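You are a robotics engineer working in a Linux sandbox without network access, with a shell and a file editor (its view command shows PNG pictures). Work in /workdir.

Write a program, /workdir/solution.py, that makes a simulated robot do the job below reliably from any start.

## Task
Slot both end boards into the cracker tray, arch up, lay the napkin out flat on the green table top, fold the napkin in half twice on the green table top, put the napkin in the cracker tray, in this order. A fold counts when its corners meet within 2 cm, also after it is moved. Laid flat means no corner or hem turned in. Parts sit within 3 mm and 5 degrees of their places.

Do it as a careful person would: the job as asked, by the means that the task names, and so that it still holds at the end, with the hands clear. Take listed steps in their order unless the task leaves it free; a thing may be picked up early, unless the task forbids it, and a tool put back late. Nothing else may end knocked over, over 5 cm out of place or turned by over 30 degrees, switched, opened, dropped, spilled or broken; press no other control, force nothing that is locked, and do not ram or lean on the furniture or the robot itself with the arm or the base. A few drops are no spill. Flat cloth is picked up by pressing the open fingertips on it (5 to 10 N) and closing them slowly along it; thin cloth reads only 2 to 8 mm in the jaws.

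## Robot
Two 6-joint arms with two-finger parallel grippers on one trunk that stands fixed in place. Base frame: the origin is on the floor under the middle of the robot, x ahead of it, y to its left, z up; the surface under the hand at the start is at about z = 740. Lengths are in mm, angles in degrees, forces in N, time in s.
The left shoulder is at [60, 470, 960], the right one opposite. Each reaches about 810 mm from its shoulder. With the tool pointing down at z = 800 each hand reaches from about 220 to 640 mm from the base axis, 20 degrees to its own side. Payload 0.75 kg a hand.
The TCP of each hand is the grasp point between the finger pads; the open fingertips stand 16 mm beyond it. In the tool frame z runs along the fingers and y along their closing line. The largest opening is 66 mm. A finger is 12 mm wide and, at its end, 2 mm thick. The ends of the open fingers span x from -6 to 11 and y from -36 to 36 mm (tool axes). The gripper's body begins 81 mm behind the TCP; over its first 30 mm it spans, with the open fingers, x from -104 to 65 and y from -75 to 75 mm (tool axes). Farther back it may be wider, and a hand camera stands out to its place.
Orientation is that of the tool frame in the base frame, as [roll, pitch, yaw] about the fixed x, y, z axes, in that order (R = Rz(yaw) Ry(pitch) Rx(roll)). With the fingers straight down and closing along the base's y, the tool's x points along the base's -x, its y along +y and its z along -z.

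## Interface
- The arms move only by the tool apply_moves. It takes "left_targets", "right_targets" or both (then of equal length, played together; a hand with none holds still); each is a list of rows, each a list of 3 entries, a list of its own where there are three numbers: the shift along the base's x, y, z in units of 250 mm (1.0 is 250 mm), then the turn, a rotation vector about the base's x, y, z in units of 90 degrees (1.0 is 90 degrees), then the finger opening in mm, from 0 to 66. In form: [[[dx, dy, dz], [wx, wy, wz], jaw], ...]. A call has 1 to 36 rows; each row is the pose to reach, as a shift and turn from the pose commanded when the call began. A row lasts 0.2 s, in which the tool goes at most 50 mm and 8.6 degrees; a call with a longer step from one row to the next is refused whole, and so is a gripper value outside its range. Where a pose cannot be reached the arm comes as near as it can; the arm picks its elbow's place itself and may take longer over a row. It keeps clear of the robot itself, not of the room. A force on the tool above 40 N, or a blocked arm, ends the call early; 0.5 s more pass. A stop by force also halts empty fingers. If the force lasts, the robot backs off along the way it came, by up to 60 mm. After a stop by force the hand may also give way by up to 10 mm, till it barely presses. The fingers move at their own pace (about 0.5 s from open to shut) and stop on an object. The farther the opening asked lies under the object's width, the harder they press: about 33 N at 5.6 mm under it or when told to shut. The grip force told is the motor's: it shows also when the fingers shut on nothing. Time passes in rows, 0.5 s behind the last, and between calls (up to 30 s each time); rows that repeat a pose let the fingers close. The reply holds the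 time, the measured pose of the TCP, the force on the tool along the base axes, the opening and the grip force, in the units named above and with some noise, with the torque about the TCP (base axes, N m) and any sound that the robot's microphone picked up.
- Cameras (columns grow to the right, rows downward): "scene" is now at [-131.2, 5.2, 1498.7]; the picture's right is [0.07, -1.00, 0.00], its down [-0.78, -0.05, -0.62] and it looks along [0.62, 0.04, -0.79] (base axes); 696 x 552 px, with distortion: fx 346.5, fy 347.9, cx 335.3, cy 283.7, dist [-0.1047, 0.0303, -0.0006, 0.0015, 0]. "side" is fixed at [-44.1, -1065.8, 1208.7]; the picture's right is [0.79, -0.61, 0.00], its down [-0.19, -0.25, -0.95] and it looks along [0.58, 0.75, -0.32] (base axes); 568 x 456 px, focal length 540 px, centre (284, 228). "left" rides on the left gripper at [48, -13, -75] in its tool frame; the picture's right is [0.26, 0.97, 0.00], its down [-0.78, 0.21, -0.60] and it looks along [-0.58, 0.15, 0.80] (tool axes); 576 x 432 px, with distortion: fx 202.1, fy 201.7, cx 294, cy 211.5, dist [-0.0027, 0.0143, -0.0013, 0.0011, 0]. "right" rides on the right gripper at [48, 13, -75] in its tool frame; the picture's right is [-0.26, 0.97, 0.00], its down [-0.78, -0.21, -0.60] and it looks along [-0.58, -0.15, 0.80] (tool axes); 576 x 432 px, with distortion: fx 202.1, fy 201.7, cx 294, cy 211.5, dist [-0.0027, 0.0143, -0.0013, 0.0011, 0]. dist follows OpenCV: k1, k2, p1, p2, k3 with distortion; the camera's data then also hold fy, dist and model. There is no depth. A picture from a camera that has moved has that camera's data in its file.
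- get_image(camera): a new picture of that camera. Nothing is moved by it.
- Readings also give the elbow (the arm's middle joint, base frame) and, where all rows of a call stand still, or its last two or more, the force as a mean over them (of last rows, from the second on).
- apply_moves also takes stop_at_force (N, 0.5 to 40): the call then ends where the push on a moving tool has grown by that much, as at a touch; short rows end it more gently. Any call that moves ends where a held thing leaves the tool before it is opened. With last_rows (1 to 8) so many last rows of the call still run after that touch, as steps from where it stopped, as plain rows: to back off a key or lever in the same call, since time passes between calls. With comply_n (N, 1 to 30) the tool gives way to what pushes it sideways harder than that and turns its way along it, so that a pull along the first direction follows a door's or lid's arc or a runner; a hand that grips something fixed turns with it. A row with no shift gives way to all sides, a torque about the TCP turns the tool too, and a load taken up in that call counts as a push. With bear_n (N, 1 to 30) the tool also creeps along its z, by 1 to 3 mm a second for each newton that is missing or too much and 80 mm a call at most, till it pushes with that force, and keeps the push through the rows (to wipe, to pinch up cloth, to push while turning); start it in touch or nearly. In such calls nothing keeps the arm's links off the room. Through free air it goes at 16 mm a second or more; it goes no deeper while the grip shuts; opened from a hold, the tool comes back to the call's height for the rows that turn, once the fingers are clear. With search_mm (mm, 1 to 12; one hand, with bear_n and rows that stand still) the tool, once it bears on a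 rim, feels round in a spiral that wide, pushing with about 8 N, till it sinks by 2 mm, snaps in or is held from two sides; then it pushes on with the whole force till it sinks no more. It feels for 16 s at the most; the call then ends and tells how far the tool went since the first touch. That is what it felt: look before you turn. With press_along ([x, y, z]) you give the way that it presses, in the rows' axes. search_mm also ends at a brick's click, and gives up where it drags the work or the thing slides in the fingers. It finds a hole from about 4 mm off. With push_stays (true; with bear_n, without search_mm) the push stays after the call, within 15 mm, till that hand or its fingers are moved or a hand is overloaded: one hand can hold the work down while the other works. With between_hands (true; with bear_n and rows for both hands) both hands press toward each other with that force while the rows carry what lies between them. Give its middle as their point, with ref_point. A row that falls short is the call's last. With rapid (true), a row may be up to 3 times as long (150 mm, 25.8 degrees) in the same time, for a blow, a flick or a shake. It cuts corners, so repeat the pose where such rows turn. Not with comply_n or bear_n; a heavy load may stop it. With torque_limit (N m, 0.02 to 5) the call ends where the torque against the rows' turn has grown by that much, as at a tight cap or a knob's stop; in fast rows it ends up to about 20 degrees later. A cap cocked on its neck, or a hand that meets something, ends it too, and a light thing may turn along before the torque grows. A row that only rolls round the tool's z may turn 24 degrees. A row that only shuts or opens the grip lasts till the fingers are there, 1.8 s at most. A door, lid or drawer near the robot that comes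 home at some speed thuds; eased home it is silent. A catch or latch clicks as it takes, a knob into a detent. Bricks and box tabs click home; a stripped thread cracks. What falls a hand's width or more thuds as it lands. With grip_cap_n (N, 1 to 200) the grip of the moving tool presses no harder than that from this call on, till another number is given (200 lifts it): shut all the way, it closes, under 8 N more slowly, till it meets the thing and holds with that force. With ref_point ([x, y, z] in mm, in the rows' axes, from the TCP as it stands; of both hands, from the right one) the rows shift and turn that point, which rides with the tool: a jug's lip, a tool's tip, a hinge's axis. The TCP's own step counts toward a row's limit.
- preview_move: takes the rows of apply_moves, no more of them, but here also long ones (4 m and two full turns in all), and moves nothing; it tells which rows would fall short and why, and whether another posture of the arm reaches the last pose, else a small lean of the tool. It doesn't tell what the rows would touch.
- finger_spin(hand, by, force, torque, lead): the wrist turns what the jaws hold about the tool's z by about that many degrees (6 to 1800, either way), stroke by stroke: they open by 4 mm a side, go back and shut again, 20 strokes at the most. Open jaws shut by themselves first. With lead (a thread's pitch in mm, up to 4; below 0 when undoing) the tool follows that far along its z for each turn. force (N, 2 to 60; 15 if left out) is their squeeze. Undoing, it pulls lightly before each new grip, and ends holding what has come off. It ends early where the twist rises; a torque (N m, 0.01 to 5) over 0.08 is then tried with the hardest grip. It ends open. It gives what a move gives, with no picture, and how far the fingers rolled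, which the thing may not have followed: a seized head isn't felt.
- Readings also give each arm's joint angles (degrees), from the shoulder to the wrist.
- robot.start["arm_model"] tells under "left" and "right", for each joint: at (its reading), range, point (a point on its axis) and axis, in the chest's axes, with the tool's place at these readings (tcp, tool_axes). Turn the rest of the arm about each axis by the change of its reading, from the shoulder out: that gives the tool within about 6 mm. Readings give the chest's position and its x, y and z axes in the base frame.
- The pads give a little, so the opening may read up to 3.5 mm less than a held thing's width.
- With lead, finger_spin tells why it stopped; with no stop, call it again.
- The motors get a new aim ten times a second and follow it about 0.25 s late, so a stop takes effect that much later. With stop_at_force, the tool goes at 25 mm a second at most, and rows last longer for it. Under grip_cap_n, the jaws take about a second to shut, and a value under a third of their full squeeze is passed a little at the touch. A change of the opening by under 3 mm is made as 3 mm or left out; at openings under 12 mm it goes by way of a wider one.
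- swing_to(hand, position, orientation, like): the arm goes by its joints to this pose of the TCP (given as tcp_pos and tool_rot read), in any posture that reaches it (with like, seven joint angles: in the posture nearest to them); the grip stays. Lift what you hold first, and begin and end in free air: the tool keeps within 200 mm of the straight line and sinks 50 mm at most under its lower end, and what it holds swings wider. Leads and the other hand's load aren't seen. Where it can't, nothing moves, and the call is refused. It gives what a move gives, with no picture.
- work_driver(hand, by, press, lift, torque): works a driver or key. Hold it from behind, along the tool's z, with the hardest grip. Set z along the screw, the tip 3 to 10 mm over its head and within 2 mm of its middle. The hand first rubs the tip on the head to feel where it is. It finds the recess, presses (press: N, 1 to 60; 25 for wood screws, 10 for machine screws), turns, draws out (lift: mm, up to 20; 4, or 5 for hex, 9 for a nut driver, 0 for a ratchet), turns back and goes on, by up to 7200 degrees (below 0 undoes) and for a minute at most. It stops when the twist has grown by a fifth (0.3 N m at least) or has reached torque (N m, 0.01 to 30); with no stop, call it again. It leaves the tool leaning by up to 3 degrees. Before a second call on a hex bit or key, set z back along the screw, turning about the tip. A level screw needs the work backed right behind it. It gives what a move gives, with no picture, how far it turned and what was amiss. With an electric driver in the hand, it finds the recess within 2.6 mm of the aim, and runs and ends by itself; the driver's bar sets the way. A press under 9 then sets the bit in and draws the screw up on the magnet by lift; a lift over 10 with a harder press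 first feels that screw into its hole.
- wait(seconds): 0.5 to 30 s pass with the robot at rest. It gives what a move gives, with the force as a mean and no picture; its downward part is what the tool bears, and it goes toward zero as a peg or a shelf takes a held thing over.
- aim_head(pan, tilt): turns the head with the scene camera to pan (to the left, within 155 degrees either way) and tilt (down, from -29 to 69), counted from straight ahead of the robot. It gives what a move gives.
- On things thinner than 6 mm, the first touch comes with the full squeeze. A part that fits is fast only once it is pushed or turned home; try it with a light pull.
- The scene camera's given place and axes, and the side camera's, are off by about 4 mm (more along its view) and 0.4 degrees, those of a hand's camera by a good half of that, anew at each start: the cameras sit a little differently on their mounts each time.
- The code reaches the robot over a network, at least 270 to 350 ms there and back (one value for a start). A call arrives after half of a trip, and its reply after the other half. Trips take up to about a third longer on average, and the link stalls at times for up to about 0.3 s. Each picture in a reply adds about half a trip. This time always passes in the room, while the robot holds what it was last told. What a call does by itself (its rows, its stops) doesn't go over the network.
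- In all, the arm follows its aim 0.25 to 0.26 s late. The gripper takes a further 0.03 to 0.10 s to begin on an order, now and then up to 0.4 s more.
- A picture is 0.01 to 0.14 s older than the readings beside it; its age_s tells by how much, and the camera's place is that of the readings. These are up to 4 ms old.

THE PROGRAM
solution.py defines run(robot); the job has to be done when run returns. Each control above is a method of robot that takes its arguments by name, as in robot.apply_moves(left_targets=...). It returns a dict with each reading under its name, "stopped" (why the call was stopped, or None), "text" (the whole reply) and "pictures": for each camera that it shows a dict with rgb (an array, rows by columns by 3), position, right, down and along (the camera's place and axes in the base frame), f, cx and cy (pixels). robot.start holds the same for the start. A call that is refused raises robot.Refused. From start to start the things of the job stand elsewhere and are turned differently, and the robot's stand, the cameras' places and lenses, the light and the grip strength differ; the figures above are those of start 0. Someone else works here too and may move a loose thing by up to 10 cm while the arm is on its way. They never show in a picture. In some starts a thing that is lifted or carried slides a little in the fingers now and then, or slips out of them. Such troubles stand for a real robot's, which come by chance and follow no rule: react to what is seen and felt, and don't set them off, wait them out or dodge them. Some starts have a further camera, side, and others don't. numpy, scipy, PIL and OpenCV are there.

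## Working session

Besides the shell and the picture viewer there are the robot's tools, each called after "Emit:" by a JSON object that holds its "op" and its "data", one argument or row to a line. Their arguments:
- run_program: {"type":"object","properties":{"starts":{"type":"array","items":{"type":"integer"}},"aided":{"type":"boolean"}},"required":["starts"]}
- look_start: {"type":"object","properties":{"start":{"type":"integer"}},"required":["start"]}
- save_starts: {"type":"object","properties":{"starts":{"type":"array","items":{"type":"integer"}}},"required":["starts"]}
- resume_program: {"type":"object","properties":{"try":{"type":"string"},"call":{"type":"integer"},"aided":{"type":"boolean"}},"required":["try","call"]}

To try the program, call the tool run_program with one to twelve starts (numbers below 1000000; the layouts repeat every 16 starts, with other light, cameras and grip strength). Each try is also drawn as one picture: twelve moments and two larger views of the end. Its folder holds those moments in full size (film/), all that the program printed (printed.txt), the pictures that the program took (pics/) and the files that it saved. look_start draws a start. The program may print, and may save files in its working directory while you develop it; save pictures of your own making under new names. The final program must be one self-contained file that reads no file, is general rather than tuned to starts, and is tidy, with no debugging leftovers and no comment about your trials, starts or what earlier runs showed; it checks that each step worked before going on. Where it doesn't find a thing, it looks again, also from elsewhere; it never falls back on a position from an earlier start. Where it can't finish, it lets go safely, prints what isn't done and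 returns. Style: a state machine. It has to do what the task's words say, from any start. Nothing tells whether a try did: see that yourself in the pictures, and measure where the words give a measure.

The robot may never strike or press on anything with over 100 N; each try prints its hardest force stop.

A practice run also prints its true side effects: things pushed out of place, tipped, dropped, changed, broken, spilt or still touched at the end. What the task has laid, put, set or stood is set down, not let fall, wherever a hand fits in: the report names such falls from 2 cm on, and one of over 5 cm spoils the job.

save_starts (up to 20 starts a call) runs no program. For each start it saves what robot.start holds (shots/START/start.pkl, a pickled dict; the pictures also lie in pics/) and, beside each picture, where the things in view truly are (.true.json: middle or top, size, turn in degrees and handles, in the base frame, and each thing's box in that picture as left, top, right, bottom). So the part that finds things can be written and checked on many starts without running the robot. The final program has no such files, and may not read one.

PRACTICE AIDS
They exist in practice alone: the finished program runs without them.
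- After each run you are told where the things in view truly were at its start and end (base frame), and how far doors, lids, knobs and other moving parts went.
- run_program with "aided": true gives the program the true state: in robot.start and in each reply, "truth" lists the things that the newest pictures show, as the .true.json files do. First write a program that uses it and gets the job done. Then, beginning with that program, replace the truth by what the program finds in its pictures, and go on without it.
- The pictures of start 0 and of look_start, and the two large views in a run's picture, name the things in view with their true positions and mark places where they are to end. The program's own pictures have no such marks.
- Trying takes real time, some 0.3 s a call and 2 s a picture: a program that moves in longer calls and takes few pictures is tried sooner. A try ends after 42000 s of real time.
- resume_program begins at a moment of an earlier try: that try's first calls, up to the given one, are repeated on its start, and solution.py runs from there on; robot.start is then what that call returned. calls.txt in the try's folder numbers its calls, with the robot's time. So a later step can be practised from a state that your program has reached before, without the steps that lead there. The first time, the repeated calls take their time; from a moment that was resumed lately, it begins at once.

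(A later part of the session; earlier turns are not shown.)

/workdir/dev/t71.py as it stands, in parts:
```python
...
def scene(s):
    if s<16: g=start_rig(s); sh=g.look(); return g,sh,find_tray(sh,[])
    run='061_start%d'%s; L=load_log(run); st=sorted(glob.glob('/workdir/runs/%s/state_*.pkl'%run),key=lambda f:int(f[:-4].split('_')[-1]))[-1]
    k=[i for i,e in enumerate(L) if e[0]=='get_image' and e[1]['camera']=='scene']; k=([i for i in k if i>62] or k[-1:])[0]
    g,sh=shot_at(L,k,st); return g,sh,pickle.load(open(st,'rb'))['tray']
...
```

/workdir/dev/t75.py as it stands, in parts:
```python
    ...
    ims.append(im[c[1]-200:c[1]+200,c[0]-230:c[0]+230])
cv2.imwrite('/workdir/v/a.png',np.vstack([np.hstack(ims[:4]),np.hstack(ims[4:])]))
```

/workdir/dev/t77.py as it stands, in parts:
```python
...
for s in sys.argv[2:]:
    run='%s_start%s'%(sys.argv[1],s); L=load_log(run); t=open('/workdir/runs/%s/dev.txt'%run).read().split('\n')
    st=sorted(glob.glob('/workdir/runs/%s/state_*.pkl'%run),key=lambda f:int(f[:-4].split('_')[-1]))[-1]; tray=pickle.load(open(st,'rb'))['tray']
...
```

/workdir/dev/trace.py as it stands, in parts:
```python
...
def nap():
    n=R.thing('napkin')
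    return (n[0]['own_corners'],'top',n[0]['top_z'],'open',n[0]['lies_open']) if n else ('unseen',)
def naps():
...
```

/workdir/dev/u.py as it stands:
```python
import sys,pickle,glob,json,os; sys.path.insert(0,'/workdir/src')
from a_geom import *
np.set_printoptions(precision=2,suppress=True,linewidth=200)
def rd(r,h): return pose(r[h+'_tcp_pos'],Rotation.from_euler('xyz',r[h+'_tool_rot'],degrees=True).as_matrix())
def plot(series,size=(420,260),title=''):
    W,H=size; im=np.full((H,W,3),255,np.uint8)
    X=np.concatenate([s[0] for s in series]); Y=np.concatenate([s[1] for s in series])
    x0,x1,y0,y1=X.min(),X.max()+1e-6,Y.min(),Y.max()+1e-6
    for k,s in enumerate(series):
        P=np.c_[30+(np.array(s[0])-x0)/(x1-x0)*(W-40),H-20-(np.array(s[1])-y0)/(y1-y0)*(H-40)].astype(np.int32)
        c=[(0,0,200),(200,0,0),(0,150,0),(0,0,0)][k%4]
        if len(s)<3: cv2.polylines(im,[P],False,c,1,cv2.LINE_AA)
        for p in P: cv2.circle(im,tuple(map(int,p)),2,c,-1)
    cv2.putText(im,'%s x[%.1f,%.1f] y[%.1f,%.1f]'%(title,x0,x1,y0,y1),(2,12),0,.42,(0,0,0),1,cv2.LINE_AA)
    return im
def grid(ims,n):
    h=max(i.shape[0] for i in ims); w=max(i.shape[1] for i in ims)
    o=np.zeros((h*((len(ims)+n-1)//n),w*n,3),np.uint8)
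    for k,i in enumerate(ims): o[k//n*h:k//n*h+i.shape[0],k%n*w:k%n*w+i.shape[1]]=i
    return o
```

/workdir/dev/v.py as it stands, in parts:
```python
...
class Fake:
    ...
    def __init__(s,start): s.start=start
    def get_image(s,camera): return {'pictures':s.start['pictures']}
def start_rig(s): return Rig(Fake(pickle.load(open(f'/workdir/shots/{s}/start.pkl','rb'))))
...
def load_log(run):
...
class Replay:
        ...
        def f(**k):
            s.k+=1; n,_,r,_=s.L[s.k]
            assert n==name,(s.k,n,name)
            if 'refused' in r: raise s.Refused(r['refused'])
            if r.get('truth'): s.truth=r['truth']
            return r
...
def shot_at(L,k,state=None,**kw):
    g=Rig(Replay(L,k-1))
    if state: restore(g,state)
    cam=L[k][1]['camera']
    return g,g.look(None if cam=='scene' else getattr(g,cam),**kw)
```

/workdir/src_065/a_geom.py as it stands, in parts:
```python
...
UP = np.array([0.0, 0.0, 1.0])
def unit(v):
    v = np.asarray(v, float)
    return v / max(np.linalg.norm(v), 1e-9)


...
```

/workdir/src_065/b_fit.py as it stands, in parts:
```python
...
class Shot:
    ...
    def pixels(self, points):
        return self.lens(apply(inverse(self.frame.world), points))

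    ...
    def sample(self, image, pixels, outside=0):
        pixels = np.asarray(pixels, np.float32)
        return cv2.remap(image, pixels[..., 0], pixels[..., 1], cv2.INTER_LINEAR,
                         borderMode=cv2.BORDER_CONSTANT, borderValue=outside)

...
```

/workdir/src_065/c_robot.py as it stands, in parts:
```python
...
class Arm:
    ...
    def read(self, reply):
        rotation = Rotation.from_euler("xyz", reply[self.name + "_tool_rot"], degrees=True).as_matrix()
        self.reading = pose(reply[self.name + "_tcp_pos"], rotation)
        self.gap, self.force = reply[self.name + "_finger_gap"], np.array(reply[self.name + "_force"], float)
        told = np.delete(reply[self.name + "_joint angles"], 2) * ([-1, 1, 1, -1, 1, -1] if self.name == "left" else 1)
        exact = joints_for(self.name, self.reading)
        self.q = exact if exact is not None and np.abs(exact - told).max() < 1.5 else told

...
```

```bash
cd /workdir
cd dev; cat > t79.py <<'E'
from v import *
ims=[]
for run in ('065_start50','065_start51','065_start52','065_start53','065_start57','065_start58'):
    L=load_log(run); t=open('/workdir/runs/%s/dev.txt'%run).read().split('\n')
    st=sorted(glob.glob('/workdir/runs/%s/state_*.pkl'%run),key=lambda f:int(f[:-4].split('_')[-1]))[-1]
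    l=[x for x in t if '] corner [' in x][0]; k=int(l[1:l.index(' ')]); n=[[float(v) for v in m.split()] for m in re.findall(r'\[([-\d. ]+)\]',l)]
    A=np.array(n[1]); out=unit(n[2]+[0]); g,sh=shot_at(L,k,st); along=np.cross(UP,out)
    u,v=np.meshgrid(np.arange(-70,70,1/3),np.arange(30,-70,-1/3))
    px=sh.pixels((A+u[...,None]*along+v[...,None]*out).reshape(-1,3)).reshape(*u.shape,2)
    im=sh.sample(sh.rgb,px)[:,:,::-1].astype(np.uint8).copy()
    for c in [x for x in L[k][2]['truth'] if x['name']=='napkin'][0]['own_corners']:
        d=np.array(c)-A; cv2.circle(im,(int((d@along+70)*3),int((30-d@out)*3)),3,(0,0,255),-1)
    cv2.drawMarker(im,(210,90),(255,0,0)); 
    k2=[j for j in range(k+1,len(L)) if L[j][0]=='get_image' and L[j][1]['camera']=='right'][0]
    ims.append(np.vstack([im,L[k2][2]['pictures']['right']['rgb'][60:340,84:504,::-1]]))
cv2.imwrite('/workdir/v/a.png',np.vstack([np.hstack(ims[:3]),np.hstack(ims[3:])]))
E
python3 t79.py
```

```text
(no output)
```

View /workdir/v/a.png

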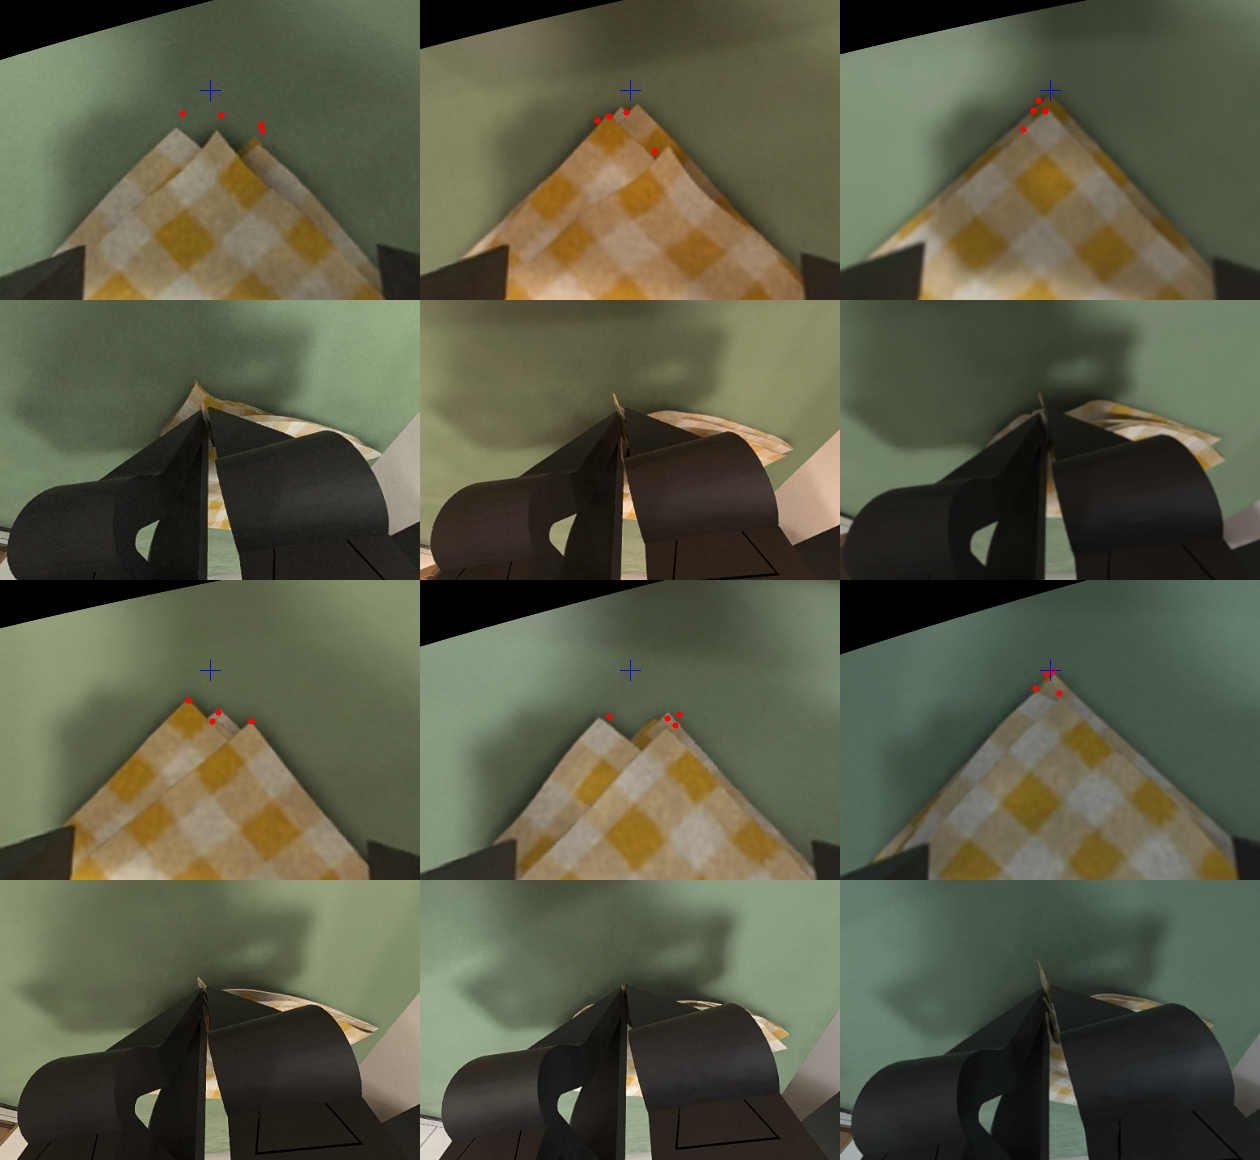

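```bash
cd /workdir; wc -l src/*; cat src/j_job.py
```

```text
   122 src/a_geom.py
   289 src/b_fit.py
   273 src/c_robot.py
   218 src/d_survey.py
   222 src/e_reach.py
   222 src/f_boards.py
   181 src/g_cloth.py
   417 src/h_plans.py
   174 src/i_hands.py
   379 src/j_job.py
  2497 total


# ---------------------------------------------------------------- the job

STEPS = ("slot both end boards into the tray", "lay the napkin out flat", "fold the napkin twice", "put the napkin in the tray")
GAZES = ((0.0, 52.0), (-12.0, 55.0), (12.0, 49.0))

# Per state: how often it may be entered, and the state that follows a setback in it.
STATES = {
    "orient": (4, "orient"), "fetch_board": (8, "count_boards"), "seat_board": (10, "count_boards"),
    "count_boards": (14, "count_boards"), "spread": (80, "set_down"), "drag": (14, "set_down"), "peel": (8, "set_down"),
    "hang": (22, "set_down"), "turn": (24, "set_down"), "shove": (24, "set_down"), "draw_back": (24, "set_down"), "fold": (8, "set_down"),
    "check_fold": (30, "set_down"), "aim": (14, "set_down"), "stow": (10, "set_down"), "inspect": (10, "inspect"),
    "retrieve": (6, "set_down"), "set_down": (24, "set_down"), "give_up": (2, "give_up")}


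class Job:
    """The state machine: each state is a method that returns the name of the next."""

    def __init__(self, robot):
        self.rig = Rig(robot)
        self.arms = self.left, self.right = self.rig.left, self.rig.right
        self.joiner, self.hands = Joiner(self.rig, self.right), Hands(self.rig)
        self.steps_done, self.visits, self.setbacks, self.gaze = 0, dict.fromkeys(STATES, 0), dict.fromkeys(STATES, 0), 0
        self.tray, self.seated, self.slot, self.rack_moved = None, [], None, pose()
        self.table, self.cloth, self.home, self.goal, self.rest = None, None, None, None, None
        self.leading, self.moves, self.open_corner, self.aims = np.zeros(3), [], None, 0

    def run(self):
        state = "orient"
        while state != "done":
            state = self.step(state)
        print("Not done: " + "; ".join(STEPS[self.steps_done:]) if self.steps_done < len(STEPS) else "The job is done.")

    def step(self, state):
        limit, recovery = STATES[state]
        self.visits[state] += 1
        if self.visits[state] > limit:
            return "done" if state == "give_up" else "give_up"
        try:
            return getattr(self, state)()
        except Setback as setback:
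            print(f"{state}: {setback}")
            self.setbacks[state] += 1
            return recovery

    # ------------------------------------------------------------ looking

    @property
    def tray_pose(self):
        return self.tray[0].frame.world

    def search(self, find, name):
        """What find makes of a scene picture; as long as that is None, the head looks from another direction."""
        for _ in GAZES:
            found = find(self.rig.look())
            if found is not None:
                return found
            self.gaze = (self.gaze + 1) % len(GAZES)
            self.rig.call("aim_head", pan=GAZES[self.gaze][0], tilt=GAZES[self.gaze][1])
        raise Setback(f"{name} is not to be seen")

    def track_tray(self, shot):
        """Brings the tray's place up to date; returns the picture if that shows it."""
        if self.tray is not None:
            tray = tray_bodies(self.tray_pose, self.seated)
            if best_fit([shot], [tray], outline=(5, 3), edge=(2, 1.5))[1] > 0.55:
                self.tray = tray
                return shot
        T = find_tray(shot, self.seated)
        if T is None:
            return None
        self.tray = tray_bodies(T, self.seated)
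        return shot

    def view_napkin(self):
        """Looks at the table with the hands out of the way; the cloth is None if the napkin is all in the tray."""
        def find(shot):
            table = self.track_tray(shot) and Table(shot, self.tray_pose)
            return table if table and (table.cloth is not None or table.stowed is not None or table.draped) else None

        self.rig.park(*self.arms)
        self.table = self.search(find, "the napkin")
        self.cloth = None if self.table.cloth is None else Cloth(self.table)
        self.home = free_middle(self.table)
        return self.table, self.cloth

    def orient(self):
        """Finds the tray, and calibrates both arms and all cameras on it."""
        rig, left, right = self.rig, self.left, self.right
        rig.park(left, right)
        rig.call("aim_head", pan=GAZES[self.gaze][0], tilt=GAZES[self.gaze][1])
        self.search(self.track_tray, "the tray")
        tray = self.tray_pose
        middle, views = tray[:3, 3] + UP * 20, []
        for group in ([(right, middle + [-80, -40, 350], 180, 8), (left, [380, 330, 1000], 90, 52)],
                      [(right, middle + [-60, 230, 260], 90, 48)],
                      [(right, middle + [40, -120, 280], 90, 0), (left, [450, 150, 1000], 45, 50)],
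                      [(right, middle + [-100, -200, 300], 230, 45), (left, [330, 20, 1000], 100, 45)]):
            rig.travel({arm: arm.nearest(viewing_pose(middle, np.array(eye), yaw, slant)) for arm, eye, yaw, slant in group})
            for arm, *_ in group:
                shot = rig.look(arm, 15, 5)
                mount = measure_mount(shot, arm)
                if fit([shot], [Body(TRAY, Frame(tray))], outline=(40, 30, 20, 10, 5)).min() > 0.5:
                    views.append((arm, arm.q.copy(), shot, mount))
        rig.park(left, right)
        self.tray = tray_bodies(calibrate(rig, rig.look(), views, tray), ())
        return "fetch_board"

    # ------------------------------------------------------------ the boards

    def fetch_board(self):
        """Takes the nearest board out of the rack."""
        def find(shot):
            rack = self.track_tray(shot) and find_rack(shot, [-1, 1][len(self.seated):], self.tray)
            return rack and (rack, Table(shot, self.tray_pose))

        self.rig.park(self.right)
        rack, table = self.search(find, "the rack")
        self.slot = max({-1, 1} - set(self.seated), key=lambda side: apart(self.tray_pose @ slot_pose(side), rack[0].frame.world)[0])
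        rack = self.joiner.take(rack, *plan_fetch(self.right, rack, self.tray, self.slot), self.tray)
        move, T = plan_pull(self.right, rack, self.joiner.grip, self.tray, table, self.rack_moved)
        if not np.allclose(move, pose()):
            self.joiner.pull(T)
            self.rack_moved = self.rack_moved @ move
        self.joiner.lift()
        return "seat_board"

    def seat_board(self):
        """Slots the board in the hand into the tray."""
        ways = ways_to_seat(self.right, self.right.pose, self.joiner.grip, self.tray, self.slot)
        if not ways:
            raise Setback("the slot is out of reach")
        tray = self.joiner.seat(self.tray, ways[0][1], self.seated)
        self.seated.append(self.slot)
        self.tray = tray_bodies(tray[0].frame.world, self.seated)
        return self.after_boards()

    def count_boards(self):
        """After a setback: goes on with a board that is still in the fingers, or else looks which slots are filled."""
        if self.joiner.grip is not None and self.joiner.holds():
            self.joiner.lift()
            self.search(self.track_tray, "the tray")
            return "seat_board"
        self.joiner.back_off()
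        self.rig.park(self.right)
        self.seated = seated_boards(self.search(self.track_tray, "the tray"), self.tray_pose)
        self.tray = tray_bodies(self.tray_pose, self.seated)
        return self.after_boards()

    def after_boards(self):
        if len(self.seated) < 2:
            return "fetch_board"
        self.steps_done = 1
        return "spread"

    # ------------------------------------------------------------ laying the napkin flat

    def spread(self):
        """Looks at the napkin and decides how to get it flat."""
        table, cloth = self.view_napkin()
        self.steps_done, self.goal = 1, self.home
        if cloth is None or (table.stowed is not None or table.draped) and cloth.share < 0.3:
            return "retrieve"
        if cloth.flaws < 1 and cloth.outline[:, 0].min() > table.near + 4:
            self.steps_done = 2
            return "fold"
        if cloth.nearly_open and sum(move in ("turn", "shove") for move in self.moves[-9:]) < 9:
            if cloth.worst_hem(self.leading) != NEAR_HEM and not self.just("turn"):
                return "turn"
            if not self.just("shove", "shove"):
                return "shove"
        if np.linalg.norm(cloth.middle - self.home) > 130:
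            return "drag"
        return "peel" if cloth.share < 0.35 and any(map(self.just, ("fold", "hang", "stow"))) else "hang"

    def just(self, *moves):
        """Whether these were the last things done to the napkin."""
        return tuple(self.moves[-len(moves):]) == moves

    def note(self, move):
        self.moves.append(move)
        self.open_corner = None

    def drag(self):
        """Slides the napkin over the table by its foremost part, which also loosens a heap."""
        strokes = plan_drag(self.table, self.cloth, self.arms, self.goal)
        if strokes is None:
            raise Setback("the napkin is out of reach")
        self.note("drag")
        self.hands.draw(strokes)
        self.leading = np.zeros(3)
        return "spread"

    def peel(self):
        """Opens a folded or tightly heaped napkin by carrying its uppermost corner over the rest."""
        plan = plan_peel(self.table, self.cloth, self.left, heading(-90) if self.open_corner is None else self.open_corner)
        if plan is None:
            return "hang"
        self.note("peel")
        self.hands.take(plan[0])
        self.hands.follow(plan[1], speed=130)
        self.hands.release([self.left])
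        self.leading = np.zeros(3)
        return "spread"

    def hang(self):
        """Lifts the napkin by the ends of its most hem-like edge, stretches it and lays it out."""
        margin = CORNER_INSET + 5 * self.setbacks["hang"] % 15
        edges = self.cloth.edges(self.leading)
        plan = plan_hang(self.table, edges, self.cloth, self.arms, self.home, margin)
        if edges and edges[0][0] < 3.5 and (plan is None or plan[0] > edges[0][0] + 3.5) and not self.just("swivel"):
            strokes = plan_swivel(self.table, self.cloth, self.arms, self.home, *edges[0][1:])
            if strokes:
                self.note("swivel")
                self.hands.draw(strokes)
                self.leading = np.zeros(3)
                return "spread"
        if plan is None:
            self.goal = self.home + [0, 160, 0]
            return "drag"
        _, poses, way = plan
        self.note("hang")
        self.hands.take(poses)
        paths = plan_lift(self.table, self.pair(), self.home)
        if paths is None:
            raise Setback("the napkin cannot be lifted")
        self.hands.follow(paths, speed=130, hold=2)
        self.hands.stretch(self.left, self.right)
        lay, paths = plan_opening(self.table, self.pair(), self.home, way)
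        self.hands.lay_out(paths, lay.travel)
        self.leading = lay.travel
        return "spread"

    def pair(self):
        return Pair({arm: arm.pose for arm in self.arms})

    def turn(self):
        """Gives the napkin a quarter turn on the table, to bring its worst hem toward the robot."""
        self.note("turn")
        rest = resting_place(self.table, self.arms, self.home)
        for way in {RIGHT_HEM: [-1], FAR_HEM: [-1, 1], LEFT_HEM: [1]}[self.cloth.worst_hem(self.leading)]:
            spin = 90 * way + wrap(bearing(rest[1] - rest[0]) - bearing(self.cloth.normals[FAR_HEM]))
            strokes = plan_turn(self.table, self.cloth, self.arms, rest.mean(axis=0), spin)
            if strokes:
                self.hands.draw(strokes)
                self.leading = rot_z(90 * way) @ self.leading
                return "spread"
        return "hang"

    def shove(self):
        """Pushes the napkin over the table's near edge, where a hem that is turned in drops open."""
        self.note("shove")
        self.rest = resting_place(self.table, self.arms, self.home)
        strokes = plan_shove(self.table, self.cloth, self.arms, self.rest)
        if strokes is None:
            return "hang"
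        self.hands.draw(strokes)
        return "draw_back"

    def draw_back(self):
        """Draws the napkin back onto the table by its far corners, which pulls it smooth."""
        table, cloth = self.view_napkin()
        strokes = cloth and plan_draw_back(table, cloth, self.arms, self.rest)
        if not strokes:
            return "spread" if cloth is None else "drag"
        self.hands.draw(strokes)
        return "spread"

    # ------------------------------------------------------------ folding and stowing

    def fold(self):
        """Lifts the napkin by its middle line and lays it down doubled; then swings one end of the crease onto the other."""
        left, right = self.arms
        plan = plan_fold(self.table, self.arms, self.cloth.corners, self.tray_pose)
        if plan is None or self.setbacks["fold"] % 3 == 2:
            self.setbacks["fold"] += plan is not None
            return "hang" if self.just("shove", "shove") else "shove"
        poses, lay, paths = plan
        self.note("fold")
        self.hands.take(poses)
        self.hands.lay_fold(paths)
        other_end = right.tip
        self.hands.release([right], 14 * lay.travel)
        self.rig.park(right)
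        swing = swing_path(self.table, left, left.pose, other_end, lay.travel)
        if swing is None:
            raise Setback("the second fold is out of reach")
        self.hands.follow(swing, 0, -3, speed=100)
        self.hands.follow(swing, -3, None, speed=100)
        self.hands.release([left], 14 * lay.travel)
        self.open_corner, self.aims = -unit(lay.travel + lay.across), 0
        return "check_fold"

    def check_fold(self):
        """Looks whether the napkin is a neat quarter, and whether the corner where its four corners lie points to the tray."""
        _, cloth = self.view_napkin()
        if cloth is None or not cloth.folded:
            print("The napkin does not lie neatly folded; laying it out again.")
            return "spread"
        self.steps_done = 3
        corner, self.open_corner = cloth.corner_toward(self.open_corner)
        ready = (Haul(self.tray_pose, cloth.middle).direction @ self.open_corner > math.cos(math.radians(22))
                 and tray_distance(self.tray_pose, corner) > 22)
        return "stow" if ready or self.aims >= 3 else "aim"

    def aim(self):
        """Turns the folded napkin so that its open corner points to the tray."""
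        self.aims += 1
        plan = plan_twist(self.table, self.arms, self.cloth, self.open_corner, self.tray_pose)
        if plan is None:
            raise Setback("the folded napkin is out of reach")
        self.hands.twist(*plan)
        self.open_corner = rot_z(tool_yaw(plan[2]) - tool_yaw(plan[1])) @ self.open_corner
        return "check_fold"

    def stow(self):
        """Takes the folded napkin by all four corners at once and draws it over the rim into the tray."""
        arm, middle = self.right, self.cloth.middle
        corner, outward = self.cloth.corner_toward(self.open_corner)
        poses = plan_bite(self.table, self.arms, corner, outward, Haul(self.tray_pose, middle))
        if poses is None:
            self.open_corner = None if self.aims >= 3 else self.open_corner
            return "aim" if self.aims < 3 else "hang"
        self.hands.bite(poses, self.left, arm, corner, outward)
        self.track_tray(self.rig.look())
        path = Haul(self.tray_pose, middle).path(arm, arm.pose)
        if path is None:
            raise Setback("the tray is out of reach with the napkin")
        self.note("stow")
        self.hands.follow({arm: path}, speed=90)
        self.hands.release([arm])
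        return "inspect"

    def inspect(self):
        """Looks whether the napkin lies in the tray."""
        table, cloth = self.view_napkin()
        if table.stowed is None or table.draped or cloth is not None and cloth.share > 0.03:
            print("The napkin is not all in the tray; laying it out again.")
            return "spread"
        self.steps_done = 4
        return "done"

    # ------------------------------------------------------------ recovery

    def retrieve(self):
        """Pinches the napkin where it lies in the tray, to lay it back on the table."""
        depth = depth_in(self.table.stowed & self.table.chart.polygon(apply(self.tray_pose, box([-70, 70], [-70, 70], [0]))))
        point = self.table.chart.place(np.unravel_index(depth.argmax(), depth.shape))
        stances = [stance for along in (0, 45, 90, 135)
                   for stance in self.table.stances(self.right, point, along + 20 * self.visits["retrieve"], level=TRAY_FLOOR)]
        if not stances:
            raise Setback("the napkin is out of reach in the tray")
        self.hands.take({self.right: min(stances, key=lambda stance: stance[0])[1]})
        return "set_down"

    def set_down(self):
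        """Lays what the hands still hold of the napkin on the free table, and frees them."""
        holding = [arm for arm in self.arms if holds_cloth(arm)]
        if holding and (max(arm.tip[2] for arm in holding) > TABLE_Z + 70 or tray_distance(self.tray_pose, holding[0].tip) < 1):
            self.open_corner = None
            self.hands.rise([arm for arm in self.arms if arm not in holding and arm.tip[2] < TABLE_Z + 30])
            self.rig.park(*(arm for arm in self.arms if arm not in holding))
            self.rig.move(plan_setting_down(self.table, holding, self.home), speed=110)
        self.hands.release([arm for arm in self.arms if arm in holding or arm.tip[2] < TABLE_Z + 30])
        return "spread" if self.open_corner is None else "check_fold"

    def give_up(self):
        """Puts down what the hands hold and takes them clear."""
        if self.joiner.grip is not None and self.joiner.holds():
            self.joiner.stand_in(self.tray)
        elif self.table is not None:
            self.set_down()
        self.rig.park(*self.arms)
        return "done"


def run(robot):
    Job(robot).run()
```

```bash
cd /workdir; cat src/i_hands.py
```

```text
# ---------------------------------------------------------------- handling cloth

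PINCH_FORCE, THINNEST_CLOTH, THICKEST_CLOTH, HEM_DIP = 12.0, 1.0, 16.0, 5.0


def holds_cloth(arm):
    return arm.jaw == 0 and THINNEST_CLOTH < arm.gap <= THICKEST_CLOTH


class Hands:
    """What the fingers do with cloth."""

    def __init__(self, rig):
        self.rig = rig

    def approach(self, poses, jaw):
        self.hover(poses, jaw)
        self.lower(poses)

    def hover(self, poses, jaw):
        """Takes the hands over these poses: together, or one by one where they get in each other's way."""
        goals = {arm: shifted(T, UP * 45) for arm, T in poses.items()}
        try:
            self.rig.travel(goals, jaw=jaw, height=860)
        except Setback:
            self.rig.park(*goals)
            for arm, T in goals.items():
                self.rig.travel({arm: T}, jaw=jaw, height=860)

    def lower(self, poses):
        self.rig.move({arm: shifted(T, UP * (arm.floor + 12)) for arm, T in poses.items()}, speed=120)
        self.rig.move({arm: shifted(T, UP * (arm.floor + 3)) for arm, T in poses.items()}, speed=50)

    def feel_floor(self, arms):
        """Notes the height at which the fingertips read when they bear on the table."""
        for arm in arms:
            edge = apply(arm.pose, box([-1.0, 9.4], [0.0], [TIP]))[:, 2].min() - TABLE_Z - 0.5
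            arm.floor = float(np.clip(edge, -7.0, arm.floor + 4.0))

    def bear(self, rows, force, **options):
        """Bears on the table through rows of (pose, opening) for each arm."""
        return self.rig.play({arm: [(arm.joints(T), jaw) for T, jaw in steps] for arm, steps in rows.items()},
                             bear_n=force, press_along=DOWN, **options)

    @staticmethod
    def righted(arm, angle):
        """The arm's pose, tipped by as much of this angle as a row and the arm's reach allow."""
        poses = (tipped(arm.pose, part * np.clip(angle, -7, 7)) for part in (1.0, 0.7, 0.4))
        return next((T for T in poses if arm.slack(T) > 0), arm.pose)

    def pinch(self, arms, gap, force, creep=(0.0, 0.0, 0.0)):
        """Bears on the cloth with both open fingertips alike and shuts them; returns the arms that hold nothing."""
        self.bear({arm: [(arm.pose, gap)] * 3 for arm in arms}, force)
        level = {arm: self.righted(arm, -1.3 * tilt_of(arm.pose)) for arm in arms}
        self.bear({arm: [(T, gap)] * 3 + [(shifted(T, creep), 0.0)] for arm, T in level.items()}, force)
        if any(arm.gap > THICKEST_CLOTH for arm in arms):
            self.bear({arm: [(arm.pose, 0.0)] for arm in arms}, force)
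        self.feel_floor(arms)
        return [arm for arm in arms if not holds_cloth(arm)]

    def take(self, poses):
        """Pinches the cloth with these poses and lifts it a little; a hand that misses tries once more."""
        self.approach(poses, PINCH_GAP)
        empty = self.pinch(poses, PINCH_GAP, PINCH_FORCE)
        if empty:
            self.bear({arm: [(arm.pose, PINCH_GAP + 8)] for arm in empty}, 6)
            empty = self.pinch(empty, PINCH_GAP + 8, PINCH_FORCE + 4)
        if empty:
            self.unpinch(poses)
            raise Setback("the fingers did not get hold of the napkin")
        self.follow({arm: [shifted(arm.pose, UP * 18)] for arm in poses}, speed=80)

    def bite(self, poses, pinning, arm, corner, outward):
        """Sets the fingertips on the bare table on either side of a corner, shuts them on all its layers and lifts it a little.

        The other hand pins the napkin meanwhile, or the closing fingers would squeeze the corner out.
        """
        self.hover(poses, {pinning: STROKE_GAP, arm: WIDE_GAP})
        self.lower({pinning: poses[pinning]})
        self.bear({pinning: [(pinning.pose, STROKE_GAP)] * 3}, 6, push_stays=True)
        T, corner = poses[arm], find_corner(self.rig.look(arm), corner + UP * (arm.floor + 2), outward)
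        if corner is None:
            raise Setback("the napkin's corner is not where it was")
        aim = goal = corner - outward * BITE_DEPTH
        for attempt in range(4):
            if attempt:
                self.rig.move({arm: shifted(arm.pose, UP * 16)}, speed=50)
            T = shifted(T, (aim - tip_of(T)) * [1, 1, 0])
            self.lower({arm: T})
            self.rig.settle({arm: shifted(T, UP * (arm.floor + 3))}, 2.0, 1)
            self.bear({arm: [(arm.pose, WIDE_GAP)] * 3}, 6)
            miss = (arm.tip - goal) * [1, 1, 0]
            if abs(np.cross(miss, outward)[2]) - miss @ outward < 4.5 and miss @ outward < 5:
                break
            aim = aim - 0.6 * miss
        if self.pinch([arm], WIDE_GAP, PINCH_FORCE, -5 * outward):
            raise Setback("the fingers did not get hold of the napkin's corner")
        self.rise([pinning])
        self.rig.park(pinning)
        self.follow({arm: [shifted(arm.pose, UP * 22)]}, speed=80)

    def twist(self, arm, first, last):
        """Turns the cloth on the table under both open fingertips."""
        self.approach({arm: first}, WIDE_GAP)
        self.bear({arm: [(arm.pose, WIDE_GAP)] * 3}, 4)
        self.bear({arm: [(self.righted(arm, -1.3 * tilt_of(arm.pose)), WIDE_GAP)] * 2}, 4)
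        self.rig.move({arm: shifted(last, UP * (arm.pose[2, 3] - first[2, 3]))}, speed=80, hold=1, bear_n=4, press_along=DOWN)
        self.rise([arm])

    def follow(self, paths, first=0, last=None, **options):
        """Moves along a stretch of planned paths with the cloth in the fingers."""
        reply = self.rig.move({arm: path[first:last] for arm, path in paths.items()}, **options)
        if not all(map(holds_cloth, paths)):
            raise Setback("the napkin slipped from the fingers")
        if reply["stopped"] or any(apart(arm.pose, path[first:last][-1])[0] > 40 for arm, path in paths.items()):
            raise Setback("the hands fell short with the napkin")

    def lay_fold(self, paths):
        """Lifts cloth by its fold line, lets it come to rest and lays it down."""
        self.follow(paths, 0, -4, speed=130, hold=3)
        self.follow(paths, -4, None, speed=110)

    def lay_out(self, paths, travel):
        """Lays down cloth that hangs from near its leading end, and draws that straight with the leading fingertips."""
        self.follow(paths, 0, -6, speed=130, hold=3)
        self.follow(paths, -6, -3, speed=110)
        self.follow(paths, -3, -1, speed=60)
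        self.bear({arm: [(arm.pose, 0.0)] * 2 for arm in paths}, 4)
        rows = {}
        for arm, (*_, down, end) in paths.items():
            first = self.righted(arm, -HEM_DIP * np.sign(down[:3, 1] @ travel) - tilt_of(arm.pose))
            end = shifted(end, UP * (tip_of(first) - tip_of(end))[2])
            last = next((T for T in [tipped(end, tilt_of(first) - tilt_of(end))] if arm.slack(T) > 0), end)
            rows[arm] = [(first, 0.0)] + [(blend(first, last, part), DRAW_GAP) for part in (0, 0.25, 0.5, 0.75, 1, 1)]
        self.bear(rows, 4)
        self.rise(paths)

    def stretch(self, moving, holding):
        """Draws one hand away from the other until the cloth between them is taut."""
        pair = Pair({arm: arm.pose for arm in (moving, holding)})
        outward = pair.outward(moving)
        if pair.span < WHOLE_SPAN - 20:
            self.rig.move({moving: [moving.nearest(shifted(moving.pose, outward * step)) for step in (-8, 3)]}, speed=50, hold=1)
            taut = moving.nearest(shifted(moving.pose, outward * (WHOLE_SPAN - pair.span)))
            if moving.slack(taut) > 0:
                self.rig.move({moving: taut}, speed=25, stop_at_force=5)
        if not (holds_cloth(moving) and holds_cloth(holding)):
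            raise Setback("the napkin slipped from the fingers")

    def rise(self, arms, sweep=(0.0, 0.0, 0.0)):
        if arms:
            self.rig.move({arm: [arm.nearest(shifted(arm.pose, sweep + UP * height)) for height in (6, 70)] for arm in arms},
                          speed=110)

    def release(self, arms, sweep=(0.0, 0.0, 0.0)):
        """Opens the fingers a little and draws them off the cloth."""
        if arms:
            self.rig.grip(arms, 16.0)
        self.rise(arms, sweep)

    def unpinch(self, arms):
        """Opens the fingers on the table, so that they smooth out what they had drawn up, and lifts them."""
        self.bear({arm: [(arm.pose, 0.0)] * 2 + [(arm.pose, PINCH_GAP)] for arm in arms}, 5)
        self.rise(arms)

    def draw(self, strokes):
        """Sets the fingertips on the cloth and slides it over the table along these paths."""
        self.approach({arm: path[0] for arm, path in strokes.items()}, STROKE_GAP)
        self.bear({arm: [(arm.pose, STROKE_GAP)] * 2 for arm in strokes}, 4)
        self.rig.move({arm: [shifted(T, (arm.pose - path[0])[:3, 3]) for T in path[1:]] for arm, path in strokes.items()},
                      speed=100, hold=1, bear_n=4, press_along=DOWN)
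        self.rise(strokes)
```

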